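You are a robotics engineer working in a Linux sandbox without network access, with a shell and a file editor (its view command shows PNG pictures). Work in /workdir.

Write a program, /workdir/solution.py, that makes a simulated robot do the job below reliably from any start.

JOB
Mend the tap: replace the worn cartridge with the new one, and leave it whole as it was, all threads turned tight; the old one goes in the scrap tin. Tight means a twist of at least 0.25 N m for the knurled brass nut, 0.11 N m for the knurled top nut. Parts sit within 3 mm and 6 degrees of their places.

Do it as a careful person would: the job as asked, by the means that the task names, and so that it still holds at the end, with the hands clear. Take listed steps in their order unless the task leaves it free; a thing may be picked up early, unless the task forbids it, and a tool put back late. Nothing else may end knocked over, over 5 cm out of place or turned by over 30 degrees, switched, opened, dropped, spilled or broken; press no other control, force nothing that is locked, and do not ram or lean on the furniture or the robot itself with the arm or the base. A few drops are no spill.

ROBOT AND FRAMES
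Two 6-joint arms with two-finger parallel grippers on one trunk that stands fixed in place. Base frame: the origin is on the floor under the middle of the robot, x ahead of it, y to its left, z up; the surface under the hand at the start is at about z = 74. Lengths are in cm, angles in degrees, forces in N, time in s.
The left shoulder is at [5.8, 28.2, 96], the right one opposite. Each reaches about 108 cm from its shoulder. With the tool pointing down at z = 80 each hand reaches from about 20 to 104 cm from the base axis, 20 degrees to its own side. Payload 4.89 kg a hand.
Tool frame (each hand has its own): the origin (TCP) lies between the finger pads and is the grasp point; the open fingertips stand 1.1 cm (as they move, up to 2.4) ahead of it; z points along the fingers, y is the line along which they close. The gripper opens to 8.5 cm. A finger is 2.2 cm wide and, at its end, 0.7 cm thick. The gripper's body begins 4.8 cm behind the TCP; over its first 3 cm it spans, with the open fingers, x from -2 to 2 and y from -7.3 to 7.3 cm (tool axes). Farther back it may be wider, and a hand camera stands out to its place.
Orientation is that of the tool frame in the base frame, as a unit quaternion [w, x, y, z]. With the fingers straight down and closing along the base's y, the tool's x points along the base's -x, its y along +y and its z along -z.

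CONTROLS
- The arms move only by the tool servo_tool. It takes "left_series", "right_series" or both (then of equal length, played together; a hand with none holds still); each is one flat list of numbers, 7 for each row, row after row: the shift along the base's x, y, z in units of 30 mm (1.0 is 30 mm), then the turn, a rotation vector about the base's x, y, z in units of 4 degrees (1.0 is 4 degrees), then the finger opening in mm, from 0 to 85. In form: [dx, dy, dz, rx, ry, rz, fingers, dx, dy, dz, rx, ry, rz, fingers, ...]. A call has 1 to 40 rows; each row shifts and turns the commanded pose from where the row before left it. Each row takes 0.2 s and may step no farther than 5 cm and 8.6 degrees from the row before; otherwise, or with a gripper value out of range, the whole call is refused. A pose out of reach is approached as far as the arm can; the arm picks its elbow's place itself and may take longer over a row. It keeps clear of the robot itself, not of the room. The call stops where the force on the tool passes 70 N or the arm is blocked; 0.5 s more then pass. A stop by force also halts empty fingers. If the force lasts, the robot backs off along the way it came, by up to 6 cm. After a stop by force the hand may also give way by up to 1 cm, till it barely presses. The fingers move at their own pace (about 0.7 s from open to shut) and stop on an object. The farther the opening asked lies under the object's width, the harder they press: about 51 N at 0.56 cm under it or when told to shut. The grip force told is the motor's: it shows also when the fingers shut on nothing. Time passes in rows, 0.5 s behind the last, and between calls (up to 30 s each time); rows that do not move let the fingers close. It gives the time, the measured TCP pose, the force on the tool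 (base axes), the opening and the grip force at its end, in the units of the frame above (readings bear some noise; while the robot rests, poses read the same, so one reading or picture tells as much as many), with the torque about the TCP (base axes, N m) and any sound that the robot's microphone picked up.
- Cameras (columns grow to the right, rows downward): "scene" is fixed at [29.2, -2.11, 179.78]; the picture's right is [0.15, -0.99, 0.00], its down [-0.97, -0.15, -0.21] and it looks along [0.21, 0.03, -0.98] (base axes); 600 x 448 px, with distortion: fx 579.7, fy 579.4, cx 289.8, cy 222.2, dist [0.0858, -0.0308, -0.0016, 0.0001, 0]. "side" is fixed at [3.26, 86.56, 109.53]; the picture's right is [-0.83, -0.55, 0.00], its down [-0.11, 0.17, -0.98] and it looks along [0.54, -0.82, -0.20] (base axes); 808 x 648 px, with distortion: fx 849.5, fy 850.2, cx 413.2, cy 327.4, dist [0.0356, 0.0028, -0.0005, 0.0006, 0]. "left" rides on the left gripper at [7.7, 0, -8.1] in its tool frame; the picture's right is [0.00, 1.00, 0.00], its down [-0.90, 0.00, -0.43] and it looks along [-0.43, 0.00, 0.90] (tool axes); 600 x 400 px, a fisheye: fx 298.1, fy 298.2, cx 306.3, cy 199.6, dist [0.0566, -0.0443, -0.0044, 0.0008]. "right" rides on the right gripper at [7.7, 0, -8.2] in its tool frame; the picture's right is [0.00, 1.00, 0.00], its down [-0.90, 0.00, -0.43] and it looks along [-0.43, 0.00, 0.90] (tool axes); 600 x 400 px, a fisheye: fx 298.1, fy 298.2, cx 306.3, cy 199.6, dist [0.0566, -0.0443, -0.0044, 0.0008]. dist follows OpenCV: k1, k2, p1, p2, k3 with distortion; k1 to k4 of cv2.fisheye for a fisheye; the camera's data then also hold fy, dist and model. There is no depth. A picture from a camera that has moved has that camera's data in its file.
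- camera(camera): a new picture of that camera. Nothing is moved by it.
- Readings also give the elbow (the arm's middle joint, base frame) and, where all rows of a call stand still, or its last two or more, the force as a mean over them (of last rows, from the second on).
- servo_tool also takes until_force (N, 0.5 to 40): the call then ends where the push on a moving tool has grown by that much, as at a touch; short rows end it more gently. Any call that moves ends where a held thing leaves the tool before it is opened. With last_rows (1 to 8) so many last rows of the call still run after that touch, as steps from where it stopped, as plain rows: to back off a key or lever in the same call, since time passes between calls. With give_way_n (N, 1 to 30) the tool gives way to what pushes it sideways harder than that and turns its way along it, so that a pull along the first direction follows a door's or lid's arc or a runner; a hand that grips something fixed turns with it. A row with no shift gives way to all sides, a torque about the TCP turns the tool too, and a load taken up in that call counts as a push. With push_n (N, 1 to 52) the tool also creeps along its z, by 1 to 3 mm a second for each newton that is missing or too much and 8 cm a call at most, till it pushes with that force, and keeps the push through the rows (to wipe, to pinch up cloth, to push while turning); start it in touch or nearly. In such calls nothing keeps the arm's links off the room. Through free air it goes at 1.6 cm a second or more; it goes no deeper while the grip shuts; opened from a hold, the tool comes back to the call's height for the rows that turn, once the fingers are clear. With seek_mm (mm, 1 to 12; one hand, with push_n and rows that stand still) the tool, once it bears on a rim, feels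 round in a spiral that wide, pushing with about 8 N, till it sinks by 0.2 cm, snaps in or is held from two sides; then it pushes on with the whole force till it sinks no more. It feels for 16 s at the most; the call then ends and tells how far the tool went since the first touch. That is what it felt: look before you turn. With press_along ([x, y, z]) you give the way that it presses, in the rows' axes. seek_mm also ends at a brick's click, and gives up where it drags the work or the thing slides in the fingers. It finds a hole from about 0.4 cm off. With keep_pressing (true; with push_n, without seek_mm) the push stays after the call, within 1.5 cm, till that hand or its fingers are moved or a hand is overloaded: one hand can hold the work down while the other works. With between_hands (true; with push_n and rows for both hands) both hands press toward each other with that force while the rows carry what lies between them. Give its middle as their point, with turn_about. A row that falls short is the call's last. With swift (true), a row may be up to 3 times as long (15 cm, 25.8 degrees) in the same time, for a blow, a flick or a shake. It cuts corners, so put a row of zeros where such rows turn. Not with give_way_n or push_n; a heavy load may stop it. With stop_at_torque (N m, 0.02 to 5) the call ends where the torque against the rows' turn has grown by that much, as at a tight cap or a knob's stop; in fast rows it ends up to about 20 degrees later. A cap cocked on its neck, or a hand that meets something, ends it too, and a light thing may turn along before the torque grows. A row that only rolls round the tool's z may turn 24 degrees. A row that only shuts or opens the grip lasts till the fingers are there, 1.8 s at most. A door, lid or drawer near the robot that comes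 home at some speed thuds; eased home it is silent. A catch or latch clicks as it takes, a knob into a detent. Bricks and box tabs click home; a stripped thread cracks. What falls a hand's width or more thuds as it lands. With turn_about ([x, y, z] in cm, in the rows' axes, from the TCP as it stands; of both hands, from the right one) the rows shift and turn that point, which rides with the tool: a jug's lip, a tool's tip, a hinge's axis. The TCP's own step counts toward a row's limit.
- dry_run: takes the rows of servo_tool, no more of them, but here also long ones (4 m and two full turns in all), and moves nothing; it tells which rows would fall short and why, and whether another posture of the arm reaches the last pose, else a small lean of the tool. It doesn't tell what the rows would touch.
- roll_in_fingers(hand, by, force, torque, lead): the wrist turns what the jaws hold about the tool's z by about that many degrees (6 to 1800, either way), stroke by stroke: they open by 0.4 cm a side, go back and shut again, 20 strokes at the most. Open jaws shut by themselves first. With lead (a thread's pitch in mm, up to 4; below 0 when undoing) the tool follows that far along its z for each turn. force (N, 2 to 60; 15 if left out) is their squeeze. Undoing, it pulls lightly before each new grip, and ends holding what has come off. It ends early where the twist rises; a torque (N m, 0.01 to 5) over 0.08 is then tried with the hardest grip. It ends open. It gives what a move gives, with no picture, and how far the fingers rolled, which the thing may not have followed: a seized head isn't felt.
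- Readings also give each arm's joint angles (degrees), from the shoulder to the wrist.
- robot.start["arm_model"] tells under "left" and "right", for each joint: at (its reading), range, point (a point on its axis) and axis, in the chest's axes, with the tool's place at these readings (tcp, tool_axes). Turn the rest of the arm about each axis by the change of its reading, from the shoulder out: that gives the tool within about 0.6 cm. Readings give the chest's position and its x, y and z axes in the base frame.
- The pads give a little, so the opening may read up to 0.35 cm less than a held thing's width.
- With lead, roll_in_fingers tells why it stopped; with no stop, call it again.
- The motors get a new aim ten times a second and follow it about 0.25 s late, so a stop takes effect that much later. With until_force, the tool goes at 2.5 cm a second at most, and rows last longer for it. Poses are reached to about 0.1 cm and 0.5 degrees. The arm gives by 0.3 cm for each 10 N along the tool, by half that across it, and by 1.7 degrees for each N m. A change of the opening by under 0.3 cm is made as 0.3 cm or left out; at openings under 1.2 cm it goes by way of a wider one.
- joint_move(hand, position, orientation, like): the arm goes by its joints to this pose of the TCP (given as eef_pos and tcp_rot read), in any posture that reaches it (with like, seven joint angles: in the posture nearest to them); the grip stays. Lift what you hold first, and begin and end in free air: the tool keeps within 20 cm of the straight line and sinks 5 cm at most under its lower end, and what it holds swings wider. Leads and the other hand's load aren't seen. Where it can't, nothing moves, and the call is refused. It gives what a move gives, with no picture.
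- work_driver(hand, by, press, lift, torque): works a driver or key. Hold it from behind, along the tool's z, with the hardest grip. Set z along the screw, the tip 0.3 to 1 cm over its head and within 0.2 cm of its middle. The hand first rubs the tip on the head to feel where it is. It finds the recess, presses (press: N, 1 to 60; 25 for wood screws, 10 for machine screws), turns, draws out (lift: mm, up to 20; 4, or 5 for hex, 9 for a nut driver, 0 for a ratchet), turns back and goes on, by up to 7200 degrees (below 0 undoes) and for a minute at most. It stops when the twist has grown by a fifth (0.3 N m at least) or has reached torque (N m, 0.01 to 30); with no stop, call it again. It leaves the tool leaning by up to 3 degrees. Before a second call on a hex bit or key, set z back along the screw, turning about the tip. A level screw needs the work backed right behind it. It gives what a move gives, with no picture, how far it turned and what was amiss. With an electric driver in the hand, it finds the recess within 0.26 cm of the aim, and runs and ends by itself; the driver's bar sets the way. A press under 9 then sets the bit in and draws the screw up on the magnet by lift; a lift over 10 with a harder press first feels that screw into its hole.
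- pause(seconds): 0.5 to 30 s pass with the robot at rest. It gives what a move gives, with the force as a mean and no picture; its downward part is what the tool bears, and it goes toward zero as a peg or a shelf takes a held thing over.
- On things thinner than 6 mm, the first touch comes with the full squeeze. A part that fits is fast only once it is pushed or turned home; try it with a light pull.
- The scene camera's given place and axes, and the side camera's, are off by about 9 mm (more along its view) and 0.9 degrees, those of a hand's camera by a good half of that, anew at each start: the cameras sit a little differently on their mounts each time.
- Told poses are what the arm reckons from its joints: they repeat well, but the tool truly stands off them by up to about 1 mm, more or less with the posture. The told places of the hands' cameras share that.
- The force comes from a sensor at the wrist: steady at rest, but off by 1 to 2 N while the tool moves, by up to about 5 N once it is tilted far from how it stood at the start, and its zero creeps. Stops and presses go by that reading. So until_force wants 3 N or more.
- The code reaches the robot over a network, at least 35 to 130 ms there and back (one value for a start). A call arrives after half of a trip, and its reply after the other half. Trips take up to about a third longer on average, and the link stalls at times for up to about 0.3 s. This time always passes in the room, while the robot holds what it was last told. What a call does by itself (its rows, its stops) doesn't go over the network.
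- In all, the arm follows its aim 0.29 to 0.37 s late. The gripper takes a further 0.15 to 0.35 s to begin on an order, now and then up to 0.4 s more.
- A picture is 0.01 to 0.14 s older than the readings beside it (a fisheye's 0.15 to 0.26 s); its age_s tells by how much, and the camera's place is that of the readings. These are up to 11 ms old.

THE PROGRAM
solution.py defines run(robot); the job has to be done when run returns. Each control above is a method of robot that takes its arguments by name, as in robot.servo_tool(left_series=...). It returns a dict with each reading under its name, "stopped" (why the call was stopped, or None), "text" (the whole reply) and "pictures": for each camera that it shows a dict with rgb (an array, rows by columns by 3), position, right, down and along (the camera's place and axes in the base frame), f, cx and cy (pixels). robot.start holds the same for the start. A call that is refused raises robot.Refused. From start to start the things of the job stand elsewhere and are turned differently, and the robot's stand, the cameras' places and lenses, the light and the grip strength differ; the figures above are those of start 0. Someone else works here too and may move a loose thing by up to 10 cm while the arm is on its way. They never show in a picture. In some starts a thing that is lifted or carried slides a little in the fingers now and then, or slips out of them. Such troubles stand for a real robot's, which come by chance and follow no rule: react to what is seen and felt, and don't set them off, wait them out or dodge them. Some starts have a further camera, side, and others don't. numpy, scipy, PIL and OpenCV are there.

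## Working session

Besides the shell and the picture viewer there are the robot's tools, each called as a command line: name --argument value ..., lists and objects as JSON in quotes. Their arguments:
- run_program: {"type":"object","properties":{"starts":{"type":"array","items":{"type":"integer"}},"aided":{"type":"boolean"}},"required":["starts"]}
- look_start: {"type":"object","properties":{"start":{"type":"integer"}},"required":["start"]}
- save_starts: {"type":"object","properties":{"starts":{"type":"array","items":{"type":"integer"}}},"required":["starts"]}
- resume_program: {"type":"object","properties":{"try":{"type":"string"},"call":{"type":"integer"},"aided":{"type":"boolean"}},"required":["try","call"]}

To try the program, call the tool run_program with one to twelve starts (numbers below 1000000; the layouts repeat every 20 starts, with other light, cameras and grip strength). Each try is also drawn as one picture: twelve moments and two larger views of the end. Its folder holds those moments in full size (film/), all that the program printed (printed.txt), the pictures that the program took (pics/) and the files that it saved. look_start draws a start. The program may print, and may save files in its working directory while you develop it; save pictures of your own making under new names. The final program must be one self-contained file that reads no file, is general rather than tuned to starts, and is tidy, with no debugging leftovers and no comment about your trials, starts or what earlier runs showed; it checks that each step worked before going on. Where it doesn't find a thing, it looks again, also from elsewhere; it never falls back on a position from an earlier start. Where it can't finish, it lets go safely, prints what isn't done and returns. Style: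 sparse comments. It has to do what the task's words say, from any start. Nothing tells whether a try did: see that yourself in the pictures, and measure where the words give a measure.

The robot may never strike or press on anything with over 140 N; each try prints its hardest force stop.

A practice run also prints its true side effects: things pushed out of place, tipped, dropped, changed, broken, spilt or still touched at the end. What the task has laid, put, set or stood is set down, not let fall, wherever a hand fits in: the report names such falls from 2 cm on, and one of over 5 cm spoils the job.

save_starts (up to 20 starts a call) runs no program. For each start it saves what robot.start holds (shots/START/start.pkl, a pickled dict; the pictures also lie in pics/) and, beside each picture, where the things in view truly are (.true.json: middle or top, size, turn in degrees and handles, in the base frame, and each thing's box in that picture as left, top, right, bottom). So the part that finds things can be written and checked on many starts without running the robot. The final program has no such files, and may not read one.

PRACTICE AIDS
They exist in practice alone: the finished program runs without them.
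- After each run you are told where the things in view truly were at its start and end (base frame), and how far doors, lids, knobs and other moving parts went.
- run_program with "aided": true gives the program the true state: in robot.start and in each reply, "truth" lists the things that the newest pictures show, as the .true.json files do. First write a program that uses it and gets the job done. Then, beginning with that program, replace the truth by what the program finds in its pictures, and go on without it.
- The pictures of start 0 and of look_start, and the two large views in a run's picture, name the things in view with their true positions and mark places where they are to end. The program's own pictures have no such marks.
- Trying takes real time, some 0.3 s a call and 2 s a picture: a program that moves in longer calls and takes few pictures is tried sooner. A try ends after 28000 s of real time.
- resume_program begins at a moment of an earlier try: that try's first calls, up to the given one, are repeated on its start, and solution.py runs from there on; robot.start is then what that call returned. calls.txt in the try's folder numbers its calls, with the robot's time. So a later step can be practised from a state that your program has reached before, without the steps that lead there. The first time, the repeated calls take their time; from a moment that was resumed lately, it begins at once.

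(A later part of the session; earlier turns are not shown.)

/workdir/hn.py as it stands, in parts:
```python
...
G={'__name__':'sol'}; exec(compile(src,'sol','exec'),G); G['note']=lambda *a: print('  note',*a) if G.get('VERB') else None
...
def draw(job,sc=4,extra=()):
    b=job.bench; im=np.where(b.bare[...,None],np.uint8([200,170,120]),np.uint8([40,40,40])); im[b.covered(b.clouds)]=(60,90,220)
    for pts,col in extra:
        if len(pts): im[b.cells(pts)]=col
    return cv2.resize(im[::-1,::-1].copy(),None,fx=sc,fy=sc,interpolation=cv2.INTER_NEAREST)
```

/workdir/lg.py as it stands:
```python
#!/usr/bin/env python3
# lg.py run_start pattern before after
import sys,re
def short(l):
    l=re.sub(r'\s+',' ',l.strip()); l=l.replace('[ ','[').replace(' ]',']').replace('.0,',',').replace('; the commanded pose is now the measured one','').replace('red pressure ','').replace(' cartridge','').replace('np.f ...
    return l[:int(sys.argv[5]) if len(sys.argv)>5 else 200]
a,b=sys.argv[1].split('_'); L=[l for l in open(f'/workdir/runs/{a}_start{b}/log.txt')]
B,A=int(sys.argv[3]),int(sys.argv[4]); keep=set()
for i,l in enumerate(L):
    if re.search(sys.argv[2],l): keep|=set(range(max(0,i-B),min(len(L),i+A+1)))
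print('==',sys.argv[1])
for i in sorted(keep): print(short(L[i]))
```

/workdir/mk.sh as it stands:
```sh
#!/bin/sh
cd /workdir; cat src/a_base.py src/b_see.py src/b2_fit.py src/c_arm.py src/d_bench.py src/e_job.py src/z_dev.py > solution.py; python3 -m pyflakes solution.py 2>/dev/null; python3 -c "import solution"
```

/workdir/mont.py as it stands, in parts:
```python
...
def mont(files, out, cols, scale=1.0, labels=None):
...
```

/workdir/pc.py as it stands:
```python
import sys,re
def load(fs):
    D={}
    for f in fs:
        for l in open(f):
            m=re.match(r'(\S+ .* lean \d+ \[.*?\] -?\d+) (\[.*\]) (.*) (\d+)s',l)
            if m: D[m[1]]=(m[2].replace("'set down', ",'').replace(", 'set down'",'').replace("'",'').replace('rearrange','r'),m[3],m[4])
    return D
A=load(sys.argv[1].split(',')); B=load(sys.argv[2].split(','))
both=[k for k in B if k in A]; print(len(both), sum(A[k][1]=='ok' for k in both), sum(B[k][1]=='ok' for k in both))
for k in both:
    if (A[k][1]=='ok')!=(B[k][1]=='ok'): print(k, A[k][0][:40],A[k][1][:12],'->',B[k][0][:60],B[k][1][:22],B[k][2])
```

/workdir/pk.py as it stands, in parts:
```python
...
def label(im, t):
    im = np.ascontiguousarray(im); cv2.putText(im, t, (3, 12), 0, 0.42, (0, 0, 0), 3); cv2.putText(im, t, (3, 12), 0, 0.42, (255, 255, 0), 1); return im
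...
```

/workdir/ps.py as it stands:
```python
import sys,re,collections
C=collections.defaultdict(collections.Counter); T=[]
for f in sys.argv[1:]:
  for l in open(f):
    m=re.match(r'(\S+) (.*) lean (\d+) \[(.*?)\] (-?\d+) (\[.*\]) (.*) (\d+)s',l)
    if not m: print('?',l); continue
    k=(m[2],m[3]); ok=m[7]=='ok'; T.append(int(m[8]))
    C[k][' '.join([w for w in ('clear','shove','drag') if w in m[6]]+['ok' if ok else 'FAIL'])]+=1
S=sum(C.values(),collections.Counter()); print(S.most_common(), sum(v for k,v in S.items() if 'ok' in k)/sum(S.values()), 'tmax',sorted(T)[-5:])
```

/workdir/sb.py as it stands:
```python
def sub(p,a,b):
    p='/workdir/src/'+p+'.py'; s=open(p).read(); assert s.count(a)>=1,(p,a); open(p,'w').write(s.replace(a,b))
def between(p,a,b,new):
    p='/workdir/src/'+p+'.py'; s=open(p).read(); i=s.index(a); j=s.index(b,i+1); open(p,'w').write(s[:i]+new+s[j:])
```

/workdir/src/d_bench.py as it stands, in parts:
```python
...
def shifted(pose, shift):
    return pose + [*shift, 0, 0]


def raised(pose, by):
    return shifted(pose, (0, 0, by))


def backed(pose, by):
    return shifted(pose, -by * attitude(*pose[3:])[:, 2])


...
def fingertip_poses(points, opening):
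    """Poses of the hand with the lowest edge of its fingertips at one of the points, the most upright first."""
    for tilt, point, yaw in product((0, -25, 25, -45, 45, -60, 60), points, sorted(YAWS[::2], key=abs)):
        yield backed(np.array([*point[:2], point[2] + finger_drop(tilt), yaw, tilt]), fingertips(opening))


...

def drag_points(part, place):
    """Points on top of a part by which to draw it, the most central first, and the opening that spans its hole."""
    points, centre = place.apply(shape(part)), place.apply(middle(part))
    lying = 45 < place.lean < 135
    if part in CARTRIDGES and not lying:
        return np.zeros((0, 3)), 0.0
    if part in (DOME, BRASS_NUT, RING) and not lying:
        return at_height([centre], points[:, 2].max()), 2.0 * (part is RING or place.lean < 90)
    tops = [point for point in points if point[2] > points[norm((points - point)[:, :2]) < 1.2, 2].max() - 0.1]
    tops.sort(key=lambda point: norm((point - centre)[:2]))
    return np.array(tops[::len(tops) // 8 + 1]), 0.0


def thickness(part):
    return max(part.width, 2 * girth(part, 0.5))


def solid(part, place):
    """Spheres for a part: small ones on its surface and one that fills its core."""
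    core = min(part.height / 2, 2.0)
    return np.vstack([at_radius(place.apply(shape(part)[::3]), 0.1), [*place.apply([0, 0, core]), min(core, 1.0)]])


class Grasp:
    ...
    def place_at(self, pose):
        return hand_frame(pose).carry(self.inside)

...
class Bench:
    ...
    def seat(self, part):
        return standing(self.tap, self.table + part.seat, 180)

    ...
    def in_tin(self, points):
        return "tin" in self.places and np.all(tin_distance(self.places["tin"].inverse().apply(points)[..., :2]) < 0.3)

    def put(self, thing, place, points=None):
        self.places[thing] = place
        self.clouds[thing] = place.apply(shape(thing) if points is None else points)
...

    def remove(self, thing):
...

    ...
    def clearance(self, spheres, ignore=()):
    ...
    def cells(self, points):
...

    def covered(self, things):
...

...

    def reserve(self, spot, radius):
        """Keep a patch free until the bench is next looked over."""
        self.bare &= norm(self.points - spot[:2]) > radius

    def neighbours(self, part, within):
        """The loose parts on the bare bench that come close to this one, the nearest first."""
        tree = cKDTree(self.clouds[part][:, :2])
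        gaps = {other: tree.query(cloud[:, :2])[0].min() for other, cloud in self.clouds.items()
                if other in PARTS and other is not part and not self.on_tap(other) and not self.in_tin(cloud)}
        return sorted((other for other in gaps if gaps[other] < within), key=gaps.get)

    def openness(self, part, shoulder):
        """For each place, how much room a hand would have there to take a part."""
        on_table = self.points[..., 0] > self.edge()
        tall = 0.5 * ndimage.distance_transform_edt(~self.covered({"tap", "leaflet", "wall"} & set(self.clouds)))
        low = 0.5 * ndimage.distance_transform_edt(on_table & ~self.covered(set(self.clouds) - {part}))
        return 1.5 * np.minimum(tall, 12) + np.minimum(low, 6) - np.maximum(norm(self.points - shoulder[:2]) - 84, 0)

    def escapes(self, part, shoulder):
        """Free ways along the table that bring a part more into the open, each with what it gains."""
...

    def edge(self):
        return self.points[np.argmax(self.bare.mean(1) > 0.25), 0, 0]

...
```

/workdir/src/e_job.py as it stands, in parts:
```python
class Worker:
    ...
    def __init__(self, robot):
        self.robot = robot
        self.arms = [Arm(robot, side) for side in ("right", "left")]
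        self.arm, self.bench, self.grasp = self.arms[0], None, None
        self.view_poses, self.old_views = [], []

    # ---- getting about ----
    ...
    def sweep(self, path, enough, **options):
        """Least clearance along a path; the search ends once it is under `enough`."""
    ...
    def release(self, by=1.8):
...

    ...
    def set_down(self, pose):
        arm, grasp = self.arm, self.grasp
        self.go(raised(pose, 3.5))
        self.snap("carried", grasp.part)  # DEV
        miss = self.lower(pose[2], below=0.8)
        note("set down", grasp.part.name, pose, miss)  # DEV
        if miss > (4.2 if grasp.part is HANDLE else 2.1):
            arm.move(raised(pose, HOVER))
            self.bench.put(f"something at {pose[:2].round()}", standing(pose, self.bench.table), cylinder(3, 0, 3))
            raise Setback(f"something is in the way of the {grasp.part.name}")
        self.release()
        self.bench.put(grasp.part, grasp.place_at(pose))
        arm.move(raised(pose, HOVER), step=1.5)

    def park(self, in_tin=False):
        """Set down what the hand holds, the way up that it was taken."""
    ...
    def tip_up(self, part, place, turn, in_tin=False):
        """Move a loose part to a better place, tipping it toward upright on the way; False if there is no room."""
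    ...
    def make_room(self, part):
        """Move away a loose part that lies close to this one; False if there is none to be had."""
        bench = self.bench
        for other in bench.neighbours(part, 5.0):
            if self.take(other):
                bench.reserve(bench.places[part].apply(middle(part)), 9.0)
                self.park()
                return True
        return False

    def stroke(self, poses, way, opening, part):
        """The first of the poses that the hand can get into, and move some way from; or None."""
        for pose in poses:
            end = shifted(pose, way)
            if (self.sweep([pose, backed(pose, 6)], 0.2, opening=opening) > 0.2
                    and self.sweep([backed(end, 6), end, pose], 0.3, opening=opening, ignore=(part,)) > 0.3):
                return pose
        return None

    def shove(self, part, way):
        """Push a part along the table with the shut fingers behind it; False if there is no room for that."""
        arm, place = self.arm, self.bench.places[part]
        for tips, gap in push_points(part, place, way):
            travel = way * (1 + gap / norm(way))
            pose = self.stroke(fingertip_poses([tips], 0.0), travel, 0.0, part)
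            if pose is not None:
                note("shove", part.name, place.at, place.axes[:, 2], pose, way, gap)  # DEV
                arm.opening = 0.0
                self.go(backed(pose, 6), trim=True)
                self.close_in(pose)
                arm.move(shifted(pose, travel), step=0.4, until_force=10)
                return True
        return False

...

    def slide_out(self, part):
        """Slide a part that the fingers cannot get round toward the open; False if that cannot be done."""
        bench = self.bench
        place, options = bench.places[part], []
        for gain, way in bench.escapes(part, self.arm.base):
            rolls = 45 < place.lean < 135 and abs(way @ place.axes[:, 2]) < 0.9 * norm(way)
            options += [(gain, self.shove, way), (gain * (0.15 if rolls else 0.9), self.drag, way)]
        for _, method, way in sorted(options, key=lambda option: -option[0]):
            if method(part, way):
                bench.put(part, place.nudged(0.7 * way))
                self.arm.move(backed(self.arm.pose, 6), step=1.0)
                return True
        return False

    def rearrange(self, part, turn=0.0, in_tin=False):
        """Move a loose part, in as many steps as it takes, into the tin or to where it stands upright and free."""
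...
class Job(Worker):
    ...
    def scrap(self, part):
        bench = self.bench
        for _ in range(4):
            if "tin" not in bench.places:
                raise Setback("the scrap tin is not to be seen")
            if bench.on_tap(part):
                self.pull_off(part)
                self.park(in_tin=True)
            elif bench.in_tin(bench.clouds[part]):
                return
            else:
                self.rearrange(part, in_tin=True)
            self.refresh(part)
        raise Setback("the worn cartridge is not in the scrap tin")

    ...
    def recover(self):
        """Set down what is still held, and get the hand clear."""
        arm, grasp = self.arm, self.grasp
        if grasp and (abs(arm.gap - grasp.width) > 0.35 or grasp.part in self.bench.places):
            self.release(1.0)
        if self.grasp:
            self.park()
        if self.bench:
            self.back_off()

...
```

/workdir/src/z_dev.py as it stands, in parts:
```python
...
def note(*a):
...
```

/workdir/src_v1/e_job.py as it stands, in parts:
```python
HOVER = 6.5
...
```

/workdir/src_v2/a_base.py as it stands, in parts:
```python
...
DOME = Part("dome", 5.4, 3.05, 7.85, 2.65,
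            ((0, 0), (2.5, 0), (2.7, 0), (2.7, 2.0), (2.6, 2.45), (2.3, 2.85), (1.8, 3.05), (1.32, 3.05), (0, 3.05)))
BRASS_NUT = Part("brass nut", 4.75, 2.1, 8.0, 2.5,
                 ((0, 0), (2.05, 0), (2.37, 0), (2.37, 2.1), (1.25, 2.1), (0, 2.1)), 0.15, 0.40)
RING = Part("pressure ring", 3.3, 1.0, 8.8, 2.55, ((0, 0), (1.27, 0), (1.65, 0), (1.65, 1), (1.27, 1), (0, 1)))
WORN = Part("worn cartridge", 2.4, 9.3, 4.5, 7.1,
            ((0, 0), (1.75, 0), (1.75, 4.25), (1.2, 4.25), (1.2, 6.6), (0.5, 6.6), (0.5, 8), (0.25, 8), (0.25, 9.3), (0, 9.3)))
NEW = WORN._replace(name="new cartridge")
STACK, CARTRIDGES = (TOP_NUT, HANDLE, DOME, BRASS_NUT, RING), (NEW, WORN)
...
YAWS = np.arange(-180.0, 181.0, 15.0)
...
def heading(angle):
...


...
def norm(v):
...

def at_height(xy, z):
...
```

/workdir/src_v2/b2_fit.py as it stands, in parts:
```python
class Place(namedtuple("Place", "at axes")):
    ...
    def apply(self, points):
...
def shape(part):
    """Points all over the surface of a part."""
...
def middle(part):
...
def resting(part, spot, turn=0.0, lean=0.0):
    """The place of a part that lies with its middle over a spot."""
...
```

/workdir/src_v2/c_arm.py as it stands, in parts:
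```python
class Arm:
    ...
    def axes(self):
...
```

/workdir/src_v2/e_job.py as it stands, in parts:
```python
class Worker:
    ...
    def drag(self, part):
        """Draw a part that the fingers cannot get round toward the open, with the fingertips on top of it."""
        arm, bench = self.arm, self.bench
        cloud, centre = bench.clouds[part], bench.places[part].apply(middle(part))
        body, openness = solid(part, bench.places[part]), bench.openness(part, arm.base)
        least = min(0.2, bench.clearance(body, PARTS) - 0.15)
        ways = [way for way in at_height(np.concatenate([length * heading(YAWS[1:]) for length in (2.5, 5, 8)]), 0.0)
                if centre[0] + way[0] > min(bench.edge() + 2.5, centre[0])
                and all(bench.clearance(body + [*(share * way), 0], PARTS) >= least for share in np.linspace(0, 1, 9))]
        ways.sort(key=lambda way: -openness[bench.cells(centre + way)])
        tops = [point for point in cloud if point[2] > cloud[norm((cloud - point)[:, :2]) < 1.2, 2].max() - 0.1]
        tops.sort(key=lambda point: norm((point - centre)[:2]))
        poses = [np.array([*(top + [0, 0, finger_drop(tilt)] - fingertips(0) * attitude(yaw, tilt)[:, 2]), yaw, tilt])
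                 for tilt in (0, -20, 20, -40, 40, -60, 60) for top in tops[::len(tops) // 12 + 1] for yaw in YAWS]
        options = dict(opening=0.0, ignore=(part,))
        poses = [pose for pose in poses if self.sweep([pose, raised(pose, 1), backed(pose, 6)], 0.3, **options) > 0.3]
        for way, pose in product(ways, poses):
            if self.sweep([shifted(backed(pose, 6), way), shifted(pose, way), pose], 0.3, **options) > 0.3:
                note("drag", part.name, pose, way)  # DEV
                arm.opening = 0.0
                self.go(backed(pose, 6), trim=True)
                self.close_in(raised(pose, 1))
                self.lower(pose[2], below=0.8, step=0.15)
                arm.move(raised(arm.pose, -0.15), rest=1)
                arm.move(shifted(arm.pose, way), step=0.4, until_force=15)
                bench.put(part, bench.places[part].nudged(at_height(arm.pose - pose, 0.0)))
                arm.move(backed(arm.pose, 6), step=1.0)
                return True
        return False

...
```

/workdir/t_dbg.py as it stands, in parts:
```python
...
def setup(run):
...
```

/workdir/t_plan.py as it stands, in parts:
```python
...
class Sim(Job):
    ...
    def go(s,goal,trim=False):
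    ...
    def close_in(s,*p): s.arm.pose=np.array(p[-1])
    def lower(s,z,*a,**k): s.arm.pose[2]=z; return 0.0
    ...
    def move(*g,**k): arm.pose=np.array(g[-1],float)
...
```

```bash
cd /workdir && python3 - <<'E'
from sb import *
between('d_bench','def drag_points(part, place):','def thickness','''def drag_points(part, place):
    """Points on top of a part by which to draw it, the most central first; with each set, the fingers' opening."""
    points, centre = place.apply(shape(part)), place.apply(middle(part))
    tops = [point for point in points if point[2] > points[norm((points - point)[:, :2]) < 1.2, 2].max() - 0.1]
    tops = np.array(sorted(tops, key=lambda point: norm((point - centre)[:2])))
    lying = 45 < place.lean < 135
    if part in (DOME, BRASS_NUT, RING) and not lying:
        yield at_height([centre], tops[0, 2]), 2.0 * (part is RING or place.lean < 90)
        tops = tops[norm((tops - centre)[:, :2]) > 1.5]
    if lying or not (part in CARTRIDGES or part is DOME and place.lean > 90):
        yield tops[::len(tops) // 12 + 1], 0.0


''')
between('d_bench','    def reserve(self, spot, radius):','    def neighbours','''    def reserve(self, part, space):
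        """Keep some space round a part free until the bench is next looked over."""
        self.bare &= 0.5 * ndimage.distance_transform_edt(~self.covered([part])) > space

''')
sub('e_job','bench.reserve(bench.places[part].apply(middle(part)), 9.0)','bench.reserve(part, 5.5)')
between('e_job','''        arm, place = self.arm, self.bench.places[part]
        tops, opening = drag_points''','    def slide_out','''        arm, place = self.arm, self.bench.places[part]
        for tops, opening in drag_points(part, place):
            pose = self.stroke(fingertip_poses(tops, opening), way, opening, part, 1.0)
            if pose is not None:
                note("drag", part.name, place.at, place.axes[:, 2], pose, way)  # DEV
                self.lower(pose[2], below=0.8, step=0.15)
                arm.move(raised(arm.pose, -0.1), rest=1)
                arm.move(shifted(arm.pose, way), step=0.4, until_force=15)
                return True
        return False

''')
between('e_job','    def stroke(self, poses','    def shove','''    def stroke(self, poses, way, opening, part, above=0.0):
        """Take the fingertips to, or above, the first of the poses from which they can move some way; returns it."""
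        for pose in poses:
            entry, end = raised(pose, above), shifted(pose, way)
            if (self.sweep([entry, backed(entry, 6)], 0.2, opening=opening) > 0.2
                    and self.sweep([pose, end, backed(end, 6)], 0.3, opening=opening, ignore=(part,)) > 0.3):
                self.arm.opening = opening
                self.go(backed(entry, 6), trim=True)
                self.close_in(entry)
                return pose
        return None

''')
sub('e_job','''                arm.opening = 0.0
                self.go(backed(pose, 6), trim=True)
                self.close_in(pose)
                arm.move(shifted(pose, travel)''','''                arm.move(shifted(pose, travel)''')
sub('e_job','self.stroke(','self.reach_in(')
sub('e_job','def stroke(self','def reach_in(self')
sub('d_bench','sorted(YAWS[::2], key=abs)','sorted(YAWS, key=abs)')
E
./mk.sh; (nohup python3 t_plan.py 10 22 > q10.txt 2>&1 &) ; (nohup python3 t_plan.py 11 22 > q11.txt 2>&1 &); sleep 570; python3 ps.py q10.txt q11.txt; python3 pc.py p10.txt,p11.txt q10.txt,q11.txt
```

```text
[('ok', 74), ('FAIL', 15), ('shove drag FAIL', 8), ('drag ok', 6), ('shove ok', 6), ('clear ok', 3), ('clear drag ok', 3), ('clear FAIL', 2), ('drag FAIL', 2), ('shove FAIL', 2), ('clear drag FAIL', 1), ('clear shove ok', 1), ('clear shove drag FAIL', 1), ('shove drag ok', 1)] 0.752 tmax [47, 48, 53, 55, 56]
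125 99 94
018_2 brass nut lean 180 [4.4 7.3] 22 [drag, drag, drag, drag, r180, r90, r0] ok -> [] the hand cannot get at 3
018_2 new cartridge lean 90 [ 3.2 11.4] 145 [drag, drag, drag, drag, r90, r0] ok -> [drag, drag, drag, drag, shove, shove, shove, shove] the hand cannot get at 37
018_4 worn cartridge lean 90 [-2.7 12.1] -79 [drag, drag, r90] ok -> [clear, clear, drag] the hand cannot get at 9
018_1 worn cartridge lean 90 [11.4  5.5] 9 [drag, rNone] ok -> [drag] the hand cannot get at 2
019_3 worn cartridge lean 90 [6.6 7.1] 4 [drag, rNone] ok -> [clear, drag, drag, shove, drag, shove, drag, shove] the hand cannot get at 23
019_3 handle lean 180 [5.2 9.7] -56 [drag, drag, drag, drag, drag, r180, fli ok -> [shove] the hand cannot get at 56
017_5 pressure ring lean 0 [-8.3  0.8] 138 [] the hand can -> [clear, r0] ok 3
017_5 worn cartridge lean 90 [  6.6 -11.3] 109 [drag, drag, drag, drag, drag, drag, dra the hand can -> [shove, r90, r90] ok 6
019_7 worn cartridge lean 90 [12.9 -0.5] 122 [drag, r90] ok -> [drag, shove, drag, shove, shove, shove, shove, shove] the hand cannot get at 4
```

```bash
cd /workdir && pkill -f t_plan.py; cat > t_d3.py <<'E'
from t_dbg import *
def prep(run,part,lean,xy,turn):
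    job=setup(run); b=job.bench; b.remove(part)
    if part not in CARTRIDGES: b.put(NEW,b.seat(NEW))
    b.put(part,resting(part,b.tap+[*xy,0],turn,lean)); return job,b
ims=[]
for c in [('018_2',BRASS_NUT,180,(4.4,7.3),22),('018_1',WORN,90,(11.4,5.5),9),('018_4',WORN,90,(-2.7,12.1),-79),('019_7',WORN,90,(12.9,-0.5),122),('019_3',WORN,90,(6.6,7.1),4),('018_2',NEW,90,(3.2,11.4),145)]:
    job,b=prep(*c); part=c[1]; es=b.escapes(part,job.arm.base); print(c[0],job.arm.side,len(es),[(round(g,1),w[:2].round(1)) for g,w in sorted(es,key=lambda e:-e[0])[:5]])
    G['note']=lambda *a: print('   ',*a) if a[0] in('drag','shove') else 0
    tr=[]
    for i in range(3):
        tr.append(b.places[part].apply(middle(part)))
        if i==0: im=draw(job,4,[(b.clouds[part],(255,0,0))])
        job.arm.pose=job.view_poses[1].copy()
        if not job.slide_out(part): break
    ims.append(pk.label(im[130:-150,100:-160],c[0]))
pk.mont(ims,3)
E
python3 t_d3.py 2>&1 | sed -e 's/np.float64//g' -e 's/array//g'
```

```text
018_2 left 2 [((1.3), ([ 4.3, -2.5])), ((0.3), ([ 2.4, -0.6]))]
018_1 right 7 [((5.8), ([-2.2, -1.2])), ((5.7), ([-1.8, -1.8])), ((4.7), ([-2.4, -0.6])), ((3.3), ([-2.5,  0. ])), ((3.1), ([ 1.3, -2.2]))]
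    drag worn cartridge [97.66 -0.98 75.75] [-0.99 -0.16  0.  ] [  93.68   -2.22   80.14 -135.    -25.  ] [-2.17 -1.25  0.  ]
018_4 right 28 [((4.8), ([-0.6, -2.4])), ((4.8), ([ 6.9, -4. ])), ((4.5), ([ 0. , -2.5])), ((2.2), ([ 1.3, -2.2])), ((2.2), ([ 4.3, -2.5]))]
    drag worn cartridge [55.93  1.86 75.75] [-0.19  0.98  0.  ] [ 55.78   2.3   80.1  -60.   -25.  ] [ 0.  -2.5  0. ]
019_7 left 31 [((10.2), ([-3.5,  3.5])), ((9.4), ([-2.5,  4.3])), ((9.1), ([-2.2,  1.2])), ((9.1), ([-4. , -6.9])), ((8.8), ([-2.4,  0.6]))]
    drag worn cartridge [94.15 10.3  75.75] [ 0.53 -0.85  0.  ] [  95.02    6.99   80.14 -150.    -25.  ] [-3.54  3.54  0.  ]
    shove worn cartridge [91.68 12.77 75.75] [ 0.53 -0.85  0.  ] [96.2   3.21 77.74 15.   25.  ] [-1.25  2.17  0.  ] 0.4
    drag worn cartridge [90.8  14.29 75.75] [ 0.53 -0.85  0.  ] [  91.84   10.77   80.14 -135.    -25.  ] [ 0.65 -2.41  0.  ]
019_3 left 5 [((4.8), ([ 3.5, -3.5])), ((2.4), ([ 1.8, -1.8])), ((2.3), ([-2.4,  0.6])), ((2.2), ([ 4.3, -2.5])), ((0.8), ([ 2.2, -1.2]))]
    drag worn cartridge [92.89 15.33 75.75] [-1.   -0.07  0.  ] [ 82.9   15.4   78.64 135.   -25.  ] [-2.41  0.65  0.  ]
    drag worn cartridge [91.2  15.78 75.75] [-1.   -0.07  0.  ] [81.92 15.13 78.4   0.    0.  ] [-2.41  0.65  0.  ]
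    drag worn cartridge [89.51 16.24 75.75] [-1.   -0.07  0.  ] [80.23 15.59 78.4  60.    0.  ] [ 6.93 -4.    0.  ]
018_2 left 21 [((6.5), ([ 1.3, -4.8])), ((5.6), ([ 5.7, -5.7])), ((5.6), ([ 2.5, -4.3])), ((4.8), ([-1.2, -2.2])), ((4.8), ([-0.6, -2.4]))]
    drag new cartridge [83.5  21.29 75.75] [ 0.82 -0.57  0.  ] [90.85 14.98 78.64 75.   25.  ] [-1.25 -2.17  0.  ]
    drag new cartridge [82.62 19.78 75.75] [ 0.82 -0.57  0.  ] [  89.36   13.94   78.64 -150.    -25.  ] [ 1.25 -2.17  0.  ]
    drag new cartridge [83.5  18.26 75.75] [ 0.82 -0.57  0.  ] [85.86 14.9  80.1  60.   25.  ] [ 6.93 -4.    0.  ]
```

View /workdir/v/m.png

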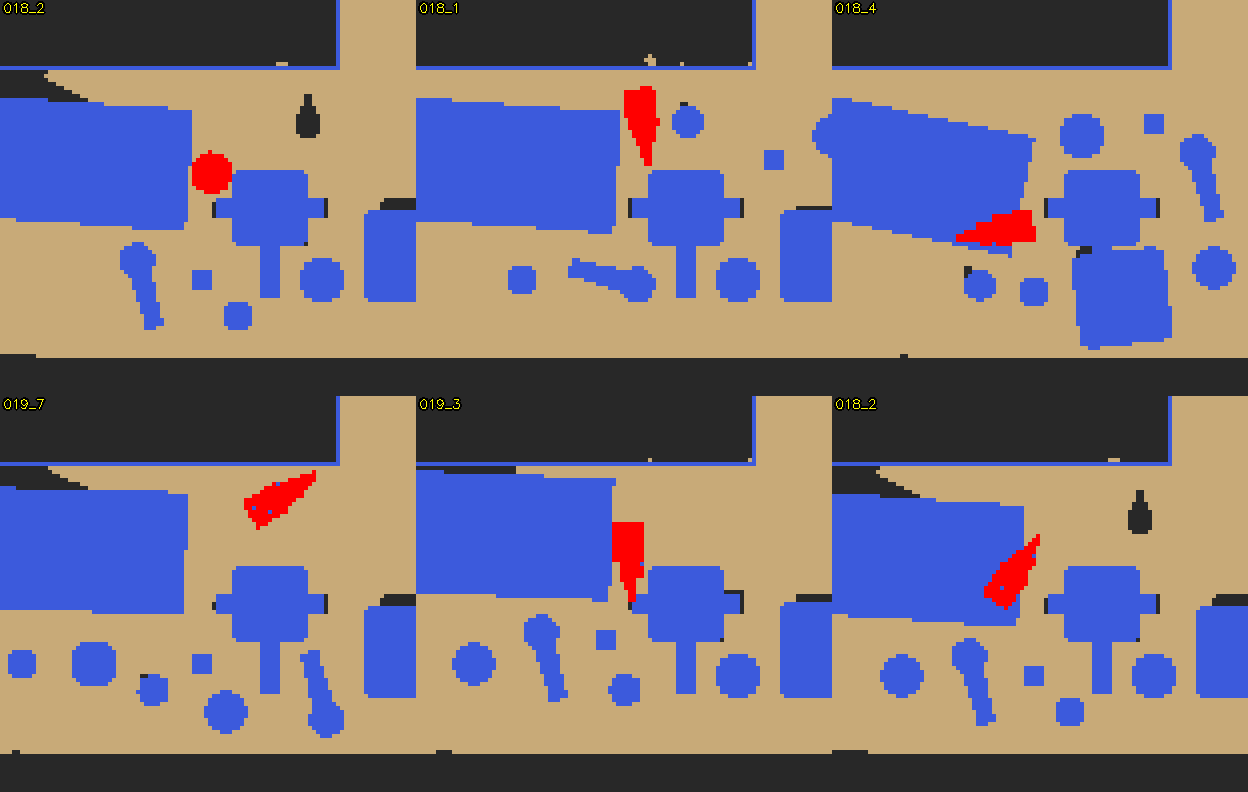

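```bash
cd /workdir && python3 - <<'E'
from sb import *
between('d_bench','    def openness(self, part, shoulder):','    def edge(self):','''    def remoteness(self, part, shoulder):
        """For each place, how long and tight the way is to where a hand has room to take a part."""
        on_table = self.points[..., 0] > self.edge()
        tall = 0.5 * ndimage.distance_transform_edt(~self.covered({"tap", "leaflet", "wall"} & set(self.clouds)))
        low = 0.5 * ndimage.distance_transform_edt(on_table & ~self.covered(set(self.clouds) - {part}))
        tight = 1.5 * np.maximum(12 - tall, 0) + 10 * np.maximum(2 - low, 0) + np.maximum(6 - low, 0)
        tight += np.maximum(norm(self.points - shoulder[:2]) - 84, 0)
        total = np.where(self.bare & (tight < tight[self.bare].min() + 2), 0, 1e4)
        for _ in range(100):
            total = np.minimum(total, ndimage.minimum_filter(total, footprint=[[0, 1, 0], [1, 1, 1], [0, 1, 0]]) + tight + 1)
        return total

    def escapes(self, part, shoulder):
        """Free ways along the table that bring a part nearer to the open, each with what it gains."""
        centre, body = self.places[part].apply(middle(part)), solid(part, self.places[part])
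        remoteness, least = self.remoteness(part, shoulder), min(0.2, self.clearance(body, (part,)) - 0.15)
        ways = at_height(np.concatenate([length * heading(YAWS[1:]) for length in (2.5, 5, 8)]), 0.0)
        gains = remoteness[self.cells(centre)] - remoteness[self.cells(centre + ways)] + 10
        return [(gain, way) for gain, way in zip(gains, ways)
                if gain > 0 and centre[0] + way[0] > min(self.edge() + 3.5, centre[0])
                and all(self.clearance(body + [*(share * way), 0], (part,)) >= least for share in np.linspace(0, 1, 9))]

''')
sub('d_bench','(0, -25, 25, -45, 45, -60, 60)','(0, -20, 20, -40, 40, -60, 60)')
sub('e_job','''            elif bench.in_tin(bench.clouds[part]):
                return
            else:
                self.rearrange(part, in_tin=True)
''','''            elif not bench.in_tin(bench.clouds[part]):
                self.rearrange(part, in_tin=True)
            elif part not in self.fallen or not self.tip_up(part, bench.places[part], 0.0, in_tin=True):
                return
''')
sub('e_job','''        self.view_poses, self.old_views = [], []
''','''        self.view_poses, self.old_views, self.fallen = [], [], set()
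''')
sub('e_job','''        self.release()
        self.bench.put(grasp.part, grasp.place_at(pose))
        arm.move(raised(pose, HOVER), step=1.5)
''','''        self.release()
        self.bench.put(grasp.part, grasp.place_at(pose))
        self.fallen.discard(grasp.part)
        arm.move(raised(pose, HOVER), step=1.5)
''')
sub('e_job','''        if grasp and (abs(arm.gap - grasp.width) > 0.35 or grasp.part in self.bench.places):
            self.release(1.0)
''','''        if grasp and (abs(arm.gap - grasp.width) > 0.35 or grasp.part in self.bench.places):
            self.fallen.add(grasp.part)
            self.release(1.0)
''')
E
./mk.sh; (nohup python3 t_plan.py 10 22 > q10.txt 2>&1 &) ; (nohup python3 t_plan.py 11 22 > q11.txt 2>&1 &); grep -n -B3 -A12 'def recover' src/e_job.py
```

```text
835-
836-    # ---- the whole job ----
837-
838:    def recover(self):
839-        """Set down what is still held, and get the hand clear."""
840-        arm, grasp = self.arm, self.grasp
841-        if grasp and (abs(arm.gap - grasp.width) > 0.35 or grasp.part in self.bench.places):
842-            self.fallen.add(grasp.part)
843-            self.release(1.0)
844-        if self.grasp:
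845-            self.park()
846-        if self.bench:
847-            self.back_off()
848-
849-    def attempt(self, step, *parts):
850-        for again in range(7):
```

```bash
cd /workdir && python3 - <<'E'
from sb import *
sub('e_job','''            elif part not in self.fallen or not self.tip_up(part, bench.places[part], 0.0, in_tin=True):
                return
''','''            elif part in self.fallen:
                self.fallen.remove(part)
                self.tip_up(part, bench.places[part], 0.0, in_tin=True)
            else:
                return
''')
E
./mk.sh; grep -n '^STRESS' solution.py
```

```text
1888:STRESS = 0.0; STRESS_MAX = 3; STRESS_SEED = 2; STRESS_PARTS = None
```

run_program --starts '[203,206,226]' --aided true

```text
start 203: the program ran to its end; ended at 864 s after 562 calls; force stops 0; side effects: none; picture: runs/028_start203/film.png
truly, at the start (base frame, cm): new cartridge middle [72.2, 15.6, 78.6], turned 98.0 degrees; chrome handle middle [79.8, 8.0, 86.0], turned -90.0 degrees; chrome dome middle [83.0, 8.0, 83.3], turned -90.0 degrees; knurled top nut middle [83.0, 8.0, 87.7], turned -90.0 degrees; scrap tin top [77.0, -9.5, 74.4], turned -90.0 degrees; leaflet middle [91.7, 38.4, 88.3], turned -92.0 degrees; wall lamp plug middle [99.8, 41.2, 112.2], turned -90.0 degrees; teal mailer left front ear middle [72.1, -30.5, 74.1], turned to -0.0 degrees (shut 90.0, open 0.0); scrap tin middle [77.0, -9.5, 75.4], turned -90.0 degrees; teal mailer left inner wall middle [80.6, -23.2, 74.1], turned to 0.0 degrees (shut 90.0, open 0.0); teal mailer left wall top middle [80.6, -26.4, 74.1], turned to 0.0 degrees (shut 90.0, open 0.0); teal mailer left outer wall middle [80.6, -29.7, 74.1], turned to -0.0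 degrees (shut 90.0, open 0.0); teal mailer front wall middle [72.0, -42.0, 74.1], turned to 0.0 degrees (shut 90.0, open 0.0)
truly, at the end (base frame, cm): new cartridge middle [82.8, 8.0, 83.1], turned -90.0 degrees; chrome handle middle [79.8, 8.0, 86.0], turned -91.0 degrees; chrome dome middle [83.0, 8.0, 83.3], turned -90.0 degrees; knurled top nut middle [83.0, 8.0, 87.7], turned 21.0 degrees; worn cartridge middle [76.0, -9.6, 79.0], turned -75.0 degrees; scrap tin top [77.0, -9.5, 74.4], turned -90.0 degrees; scrap tin middle [77.0, -9.5, 75.4], turned -90.0 degrees; teal mailer left inner wall middle [80.6, -23.2, 74.1], turned to 0.0 degrees (shut 90.0, open 0.0); teal mailer left wall top middle [80.6, -26.4, 74.1], turned to 0.0 degrees (shut 90.0, open 0.0); teal mailer left outer wall middle [80.6, -29.7, 74.1], turned to -0.0 degrees (shut 90.0, open 0.0); teal mailer left front ear middle [72.1, -30.5, 74.1], turned to -0.0 degrees (shut 90.0, open 0.0)
truly, parts that move: teal mailer left front ear turns from 90 (shut) to 0 (open) degrees: -0 at the start, -0 to -0 on the way, -0 at the end; teal mailer left inner wall turns from 90 (shut) to 0 (open) degrees: 0 at the start, 0 to 0 on the way, 0 at the end; teal mailer left wall top turns from 90 (shut) to 0 (open) degrees: 0 at the start, 0 to 0 on the way, 0 at the end; teal mailer left outer wall turns from 90 (shut) to 0 (open) degrees: -0 at the start, -0 to -0 on the way, -0 at the end; teal mailer front wall turns from 90 (shut) to 0 (open) degrees: 0 at the start, 0 to 0 on the way, 0 at the end; teal mailer left back ear turns from 90 (shut) to 0 (open) degrees: 0 at the start, 0 to 0 on the way, 0 at the end; teal mailer left lid wing turns from 90 (shut) to 0 (open) degrees: 0 at the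 start, 0 to 0 on the way, 0 at the end
The tap is mended.

start 206: the program ran to its end; ended at 886 s after 552 calls; force stops 0; side effects: none; picture: runs/028_start206/film.png
truly, at the start (base frame, cm): new cartridge middle [72.0, 13.4, 78.6], turned -87.0 degrees; chrome handle middle [79.7, -2.0, 86.0], turned -90.0 degrees; chrome dome middle [83.0, -2.0, 83.3], turned -90.0 degrees; knurled top nut middle [83.0, -2.0, 87.7], turned -90.0 degrees; scrap tin top [77.0, -19.5, 74.4], turned -90.0 degrees; teal mailer left front ear middle [72.1, -40.5, 74.1], turned to -0.0 degrees (shut 90.0, open 0.0); scrap tin middle [77.0, -19.5, 75.4], turned -90.0 degrees; teal mailer left inner wall middle [80.6, -33.2, 74.1], turned to 0.0 degrees (shut 90.0, open 0.0); teal mailer left wall top middle [80.6, -36.4, 74.1], turned to 0.0 degrees (shut 90.0, open 0.0); teal mailer left outer wall middle [80.6, -39.7, 74.1], turned to -0.0 degrees (shut 90.0, open 0.0); teal mailer front wall middle [72.0, -52.0, 74.1], turned to 0.0 degrees (shut 90.0, open 0.0); teal mailer middle [80.6, -52.0, 74.1], turned -90.0 degrees; teal mailer left back ear middle [89.1, -40.5, 74.1], turned to 0.0 degrees (shut 90.0, open 0.0); leaflet middle [88.4, 28.8, 88.3], turned -86.0 degrees
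truly, at the end (base frame, cm): new cartridge middle [82.9, -2.0, 83.1], turned -90.0 degrees; chrome handle middle [79.8, -2.0, 86.0], turned -90.0 degrees; chrome dome middle [83.0, -2.0, 83.3], turned -91.0 degrees; knurled top nut middle [83.0, -2.0, 87.7], turned -5.0 degrees; worn cartridge middle [76.9, -19.6, 79.0], turned -75.0 degrees; scrap tin top [77.0, -19.5, 74.4], turned -90.0 degrees; scrap tin middle [77.0, -19.5, 75.4], turned -90.0 degrees; teal mailer left inner wall middle [80.6, -33.2, 74.1], turned to 0.0 degrees (shut 90.0, open 0.0); teal mailer left wall top middle [80.6, -36.4, 74.1], turned to 0.0 degrees (shut 90.0, open 0.0); teal mailer left outer wall middle [80.6, -39.7, 74.1], turned to -0.0 degrees (shut 90.0, open 0.0); teal mailer left front ear middle [72.1, -40.5, 74.1], turned to -0.0 degrees (shut 90.0, open 0.0); teal mailer left back ear middle [89.1, -40.5, 74.1], turned to 0.0 degrees (shut 90.0, open 0.0)
truly, parts that move: teal mailer left front ear turns from 90 (shut) to 0 (open) degrees: -0 at the start, -0 to -0 on the way, -0 at the end; teal mailer left inner wall turns from 90 (shut) to 0 (open) degrees: 0 at the start, 0 to 0 on the way, 0 at the end; teal mailer left wall top turns from 90 (shut) to 0 (open) degrees: 0 at the start, 0 to 0 on the way, 0 at the end; teal mailer left outer wall turns from 90 (shut) to 0 (open) degrees: -0 at the start, -0 to -0 on the way, -0 at the end; teal mailer front wall turns from 90 (shut) to 0 (open) degrees: 0 at the start, 0 to 0 on the way, 0 at the end; teal mailer left back ear turns from 90 (shut) to 0 (open) degrees: 0 at the start, 0 to 0 on the way, 0 at the end; teal mailer left lid wing turns from 90 (shut) to 0 (open) degrees: 0 at the start, 0 to 0 on the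 way, 0 at the end; teal mailer back wall turns from 90 (shut) to 0 (open) degrees: -0 at the start, -0 to -0 on the way, -0 at the end
The tap is mended.

start 226: the program ran to its end; ended at 994 s after 591 calls; force stops 0; side effects: none; picture: runs/028_start226/film.png
truly, at the start (base frame, cm): new cartridge middle [72.0, 13.4, 78.6], turned -87.0 degrees; chrome handle middle [79.7, -2.0, 86.0], turned -90.0 degrees; chrome dome middle [83.0, -2.0, 83.3], turned -90.0 degrees; knurled top nut middle [83.0, -2.0, 87.7], turned -90.0 degrees; scrap tin top [77.0, -19.5, 74.4], turned -90.0 degrees; scrap tin middle [77.0, -19.5, 75.4], turned -90.0 degrees; teal mailer left front ear middle [72.1, -40.5, 74.1], turned to -0.0 degrees (shut 90.0, open 0.0); teal mailer left inner wall middle [80.6, -33.2, 74.1], turned to 0.0 degrees (shut 90.0, open 0.0); teal mailer left wall top middle [80.6, -36.4, 74.1], turned to 0.0 degrees (shut 90.0, open 0.0); teal mailer left outer wall middle [80.6, -39.7, 74.1], turned to -0.0 degrees (shut 90.0, open 0.0)
truly, at the end (base frame, cm): new cartridge middle [82.8, -2.0, 83.1], turned -90.0 degrees; chrome handle middle [79.8, -2.0, 86.0], turned -90.0 degrees; chrome dome middle [83.0, -2.0, 83.3], turned -90.0 degrees; knurled top nut middle [83.0, -2.0, 87.7], turned -9.0 degrees; worn cartridge middle [76.9, -19.6, 79.0], turned -75.0 degrees; scrap tin top [77.0, -19.5, 74.4], turned -90.0 degrees; scrap tin middle [77.0, -19.5, 75.4], turned -90.0 degrees; teal mailer left inner wall middle [80.6, -33.2, 74.1], turned to 0.0 degrees (shut 90.0, open 0.0); teal mailer left wall top middle [80.6, -36.4, 74.1], turned to 0.0 degrees (shut 90.0, open 0.0); teal mailer left outer wall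 middle [80.6, -39.7, 74.1], turned to -0.0 degrees (shut 90.0, open 0.0); teal mailer left front ear middle [72.1, -40.5, 74.1], turned to -0.0 degrees (shut 90.0, open 0.0); teal mailer left back ear middle [89.1, -40.5, 74.1], turned to 0.0 degrees (shut 90.0, open 0.0)
truly, parts that move: teal mailer left front ear turns from 90 (shut) to 0 (open) degrees: -0 at the start, -0 to -0 on the way, -0 at the end; teal mailer left inner wall turns from 90 (shut) to 0 (open) degrees: 0 at the start, 0 to 0 on the way, 0 at the end; teal mailer left wall top turns from 90 (shut) to 0 (open) degrees: 0 at the start, 0 to 0 on the way, 0 at the end; teal mailer left outer wall turns from 90 (shut) to 0 (open) degrees: -0 at the start, -0 to -0 on the way, -0 at the end; teal mailer left back ear turns from 90 (shut) to 0 (open) degrees: 0 at the start, 0 to 0 on the way, 0 at the end; teal mailer left lid wing turns from 90 (shut) to 0 (open) degrees: 0 at the start, 0 to 0 on the way, 0 at the end; teal mailer back wall turns from 90 (shut) to 0 (open) degrees: -0 at the start, -0 to -0 on the way, -0 at the end; teal mailer lid turns from 90 (shut) to 0 (open) degrees: -0 at the start, -0 to -0 on the way, -0 at the end
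trying again: the top nut is not in the fingers as it should be
The tap is mended.
```

```bash
cd /workdir && python3 - <<'E'
def show(run,a,b):
    L=[l.split() for l in open(f'/workdir/runs/{run}/calls.txt')]
    print(run,' '.join('%s%s:%.1f'%(L[i][0],'c'*(L[i][3]=='camera'),float(L[i][1])-float(L[i-1][1])) for i in range(a-1,min(b,len(L)))))
show('027_start203',256,283); show('027_start209',247,268); show('027_start203',432,508);show('027_start209',418,483); show('027_start206',425,500)
E
python3 lg.py 028_203 'pushed|proud|ease|!!' 0 0 120; python3 lg.py 028_206 'slide top' 1 70 150 | grep -v 'twist.* [0-9]\{3\}\.' | cut -c1-150 | head -44; python3 ps.py q10.txt q11.txt
```

```text
027_start203 256c:0.1 257:2.3 258:1.7 259:1.2 260:1.8 261:1.7 262:1.0 263:1.3 264:1.0 265:2.3 266:1.3 267:3.0 268:0.9 269:1.0 270:1.0 271:0.8 272:2.1 273:1.2 274:1.9 275:0.8 276:0.8 277:0.9 278:2.5 279:1.6 280:5.3 281c:0.0 282:2.3 283c:0.0
027_start209 247c:0.1 248:2.4 249:1.8 250:1.3 251:2.0 252:1.7 253:1.3 254:1.6 255:1.1 256:2.5 257:1.3 258:3.1 259:1.2 260:1.1 261:1.2 262:0.9 263:2.2 264:1.1 265:4.6 266c:0.2 267:2.5 268c:0.1
027_start203 432c:0.0 433:1.5 434:1.8 435:0.9 436:0.8 437:2.4 438:1.3 439:2.2 440:2.0 441:2.4 442:1.1 443:2.2 444:2.0 445:2.5 446:1.2 447:2.2 448:1.5 449:2.4 450:1.2 451:2.3 452:2.0 453:2.4 454:1.3 455:2.2 456:2.0 457:2.5 458:1.2 459:2.2 460:1.5 461:2.4 462:1.2 463:2.3 464:2.0 465:2.4 466:1.7 467:2.2 468:1.8 469:1.8 470:1.1 471:1.0 472:1.0 473:1.1 474:1.0 475:1.0 476:1.1 477:1.2 478:2.2 479:1.3 480:1.0 481:1.0 482:1.1 483:1.6 484:1.1 485:1.0 486:0.8 487:0.9 488:1.0 489:0.8 490:0.9 491:1.0 492:0.8 493:0.9 494:1.0 495:0.8 496:0.9 497:1.2 498:0.8 499:1.5 500:1.0 501:2.6 502:0.8 503:3.5 504c:0.0 505:2.3 506c:0.0 507:2.1 508c:0.1
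027_start209 418c:0.1 419:1.6 420:2.0 421:0.9 422:0.9 423:2.6 424:1.7 425:2.4 426:1.1 427:2.0 428:2.5 429:1.4 430:2.3 431:2.4 432:2.5 433:1.3 434:2.4 435:1.9 436:2.6 437:1.3 438:2.4 439:1.9 440:3.5 441:2.4 442:2.3 443:2.2 444:2.5 445:1.6 446:2.3 447:1.5 448:2.6 449:1.1 450:2.3 451:2.2 452:2.5 453:1.3 454:2.4 455:2.0 456:2.0 457:1.2 458:1.1 459:1.2 460:1.1 461:1.2 462:1.1 463:1.1 464:1.4 465:2.3 466:1.9 467:1.2 468:1.1 469:1.2 470:0.9 471:0.9 472:1.4 473:0.9 474:2.2 475:1.1 476:2.6 477:0.9 478:4.0 479c:0.1 480:2.4 481c:0.1 482:2.2 483c:0.1
027_start206 425:4.7 426c:0.1 427:1.4 428:1.1 429:3.3 430:2.1 431:1.9 432:3.9 433c:0.1 434:1.6 435:1.7 436:0.9 437:0.9 438:2.5 439:1.8 440:2.3 441:1.3 442:2.5 443:1.3 444:2.3 445:1.1 446:1.5 447:2.5 448:1.3 449:2.3 450:1.3 451:3.7 452:1.5 453:2.3 454:1.7 455:3.3 456:1.3 457:2.3 458:2.3 459:3.8 460:1.3 461:2.3 462:1.5 463:2.5 464:1.7 465:2.3 466:1.1 467:1.1 468:1.7 469:3.8 470:1.9 471:2.4 472:1.1 473:1.1 474:2.5 475:2.3 476:1.1 477:1.1 478:1.1 479:1.2 480:1.1 481:1.1 482:1.1 483:0.9 484:0.9 485:1.9 486:0.9 487:1.5 488:0.9 489:2.4 490:1.0 491:3.1 492c:0.1 493:2.3 494c:0.2 495:2.4 496c:0.1
== 028_203
[203.3] !! ['heard: pop'] [82.98 8.01 86.27 15.29 -0.16] 5.43 [0.7 -0.6 -0.5]
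[423.4] ease new 0 0 0 -0.24
[439.8] pushed new 0.01 [-5.81 1.16 25.62]
[445.6] proud new 0.08
[449.8] pushed new -0.00 [-8.83 3.88 39.34]
[450.8] !! stopped in row 1 (left hand): the held thing left the tool [] [83.07 7.95 87.56 -165.07 -0.2] 1.56 [-0.2 0.2 
[456.8] proud new 0.07
[494.4] ease pressure ring 0 0 0 0.06
[529.9] ease brass nut 0 0 0 0.01
[658.0] ease dome 0 0 0 0.11
[670.0] !! ['heard: snap'] [83.09 8.01 87.22 15.06 0.36] 2.28 [-5.02 2.58 28.27]
[670.0] pushed dome 0.04 [-5.02 2.58 28.27]
[671.4] !! stopped in row 1 (left hand): the held thing left the tool [] [83.11 8.01 87.18 15.06 0.33] 2.93 [0.2 0.1 0.9
[677.6] proud dome -0.02
[711.9] ease handle 0 0 0 0.01
[746.8] ease top nut 0 0 0 -0.02
== 028_206
[774.4] pic 101_slide [83.02 -1.92 92.18 120. 0.04] top nut(83, -1.9, 90.4, 0, 0)
[774.4] slide top nut -0.06 0.49
[777.8] ease top nut 0 0 0 0.03
[785.8] pic 102_stroke_top [83.03 -1.99 89.76 120.1 0.1] top nut(83, -2, 87.9, -119, 0)
[793.3] pic 103_stroke_top [83.03 -1.98 89.66 120. 0.1] top nut(83, -2, 87.9, 121, 0)
[801.5] pic 104_stroke_top [83. -1.97 89.67 119.9 0.2] top nut(83, -2, 87.9, 1, 0)
[810.5] pic 105_stroke_top [83.03 -1.97 89.59 120. 0.04] top nut(83, -2, 87.8, -119, 0)
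[818.9] pic 106_stroke_top [82.98 -1.97 89.56 119.9 0.04] handle(79.8, -2, 85.9, -90, 3) top nut(83, -2, 87.8, 120, 0)
[826.6] pic 107_stroke_top [83. -1.97 89.55 119.9 0.1] handle(79.8, -2, 85.9, -90, 2) top nut(83, -2, 87.8, 1, 0)
[834.3] pic 108_stroke_top [83.02 -2. 89.53 120.1 -0.06] top nut(83, -2, 87.7, -119, 0)
[842.1] pic 109_stroke_top [82.99 -2. 89.51 119.9 0.04] handle(79.8, -2, 86, -90, 1) top nut(83, -2, 87.7, 121, 0)
[847.1] twist top nut 1040.00 0.00 [0.8 -0.3 -1.8] 25.30 False
[848.2] twist top nut 1046.00 0.01 [-0.1 -0.2 -2.5] 25.80 False
[849.3] twist top nut 1052.00 0.02 [-0.4 -0.1 -3.7] 25.30 False
[850.4] twist top nut 1058.00 -0.01 [-0.4 -0.2 -2.1] 24.50 False
[851.5] twist top nut 1064.00 -0.01 [-0.3 -0.5 -3.2] 25.00 False
[852.8] twist top nut 1070.00 0.03 [-0.4 -0.5 -3.] 24.80 False
[853.9] twist top nut 1076.00 0.05 [-0.2 -0.1 -2.4] 25.10 False
[855.0] twist top nut 1082.00 0.13 [-0.1 -0.2 -2.7] 25.10 False
[859.5] pic 110_stroke_top [83.01 -1.99 89.42 120.1 -0.06] handle(79.8, -2, 86, -90, 0) top nut(83, -2, 87.7, -1, 0)
[862.0] twist top nut 1085.00 0.11 [0.9 0.2 0.3] 32.20 False
[863.1] twist top nut 1088.00 0.09 [0.4 -0.4 0.9] 31.40 False
[864.2] twist top nut 1091.00 0.08 [0.8 -0.1 0.3] 31.40 False
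[866.0] twist top nut 1094.00 0.01 [-0.3 0. 1.1] 25.00 False
[867.1] twist top nut 1100.00 0.24 [0.4 -0.1 0.3] 25.20 False
[876.4] fitted top nut 0.03
[877.3] pic 111_after_top [82.97 -1.96 92.15 102.18 -0.16] top nut(83, -2, 87.7, -5, 0)
[877.3] STEP check the scrap tin
[881.2] pic 112_overview [68.65 12.97 112.01 -0.11 6.54]
[883.6] pic 113_overview [69.24 -4.56 112.08 -0.11 4.93]
[886.1] pic 114_overview [75.24 -18.54 110.08 -0.11 4.93]
[886.1] find_leaflet [88.75 28.78] 4.00 0.57
[886.1] find_wall [112.5 11.53] 0.00 0.41
[886.1] find_tin [77. -19.47] 0.00 0.94
[886.1] still worn 0.38
[('ok', 179), ('FAIL', 31), ('shove ok', 13), ('clear drag ok', 11), ('drag ok', 11), ('clear shove ok', 10), ('drag FAIL', 7), ('shove drag FAIL', 7), ('clear ok', 7), ('shove FAIL', 5), ('shove drag ok', 5), ('clear drag FAIL', 3), ('clear FAIL', 2), ('clear shove drag ok', 2), ('clear shove drag FAIL', 2)] 0.8067796610169492 tmax [56, 57, 62, 77, 144]
```

```bash
cd /workdir && cat > probe.py <<'E'
def run(robot):
    print({k: v for k, v in robot.start.items() if k.startswith('right_') and any(w in k for w in ('eef', 'force', 'torque', 'gap'))})
    robot.servo_tool(right_series=[0, 0, 0, 0, 0, 0, 40])
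    robot.servo_tool(right_series=[0, 0, 1, 0, 0, 0, 40] * 2 + [-1, -1, 1, 0, 0, 0, 40] * 3)
    for c in ('right', 'scene'):
        print([(t['name'], t['centre'], t['yaw'], t.get('tilt')) for t in robot.camera(camera=c)['truth'] if any(w in t['name'] for w in ('handle', 'new', 'top nut'))])
E
cp probe.py solution.py
```

```text
(no output)
```

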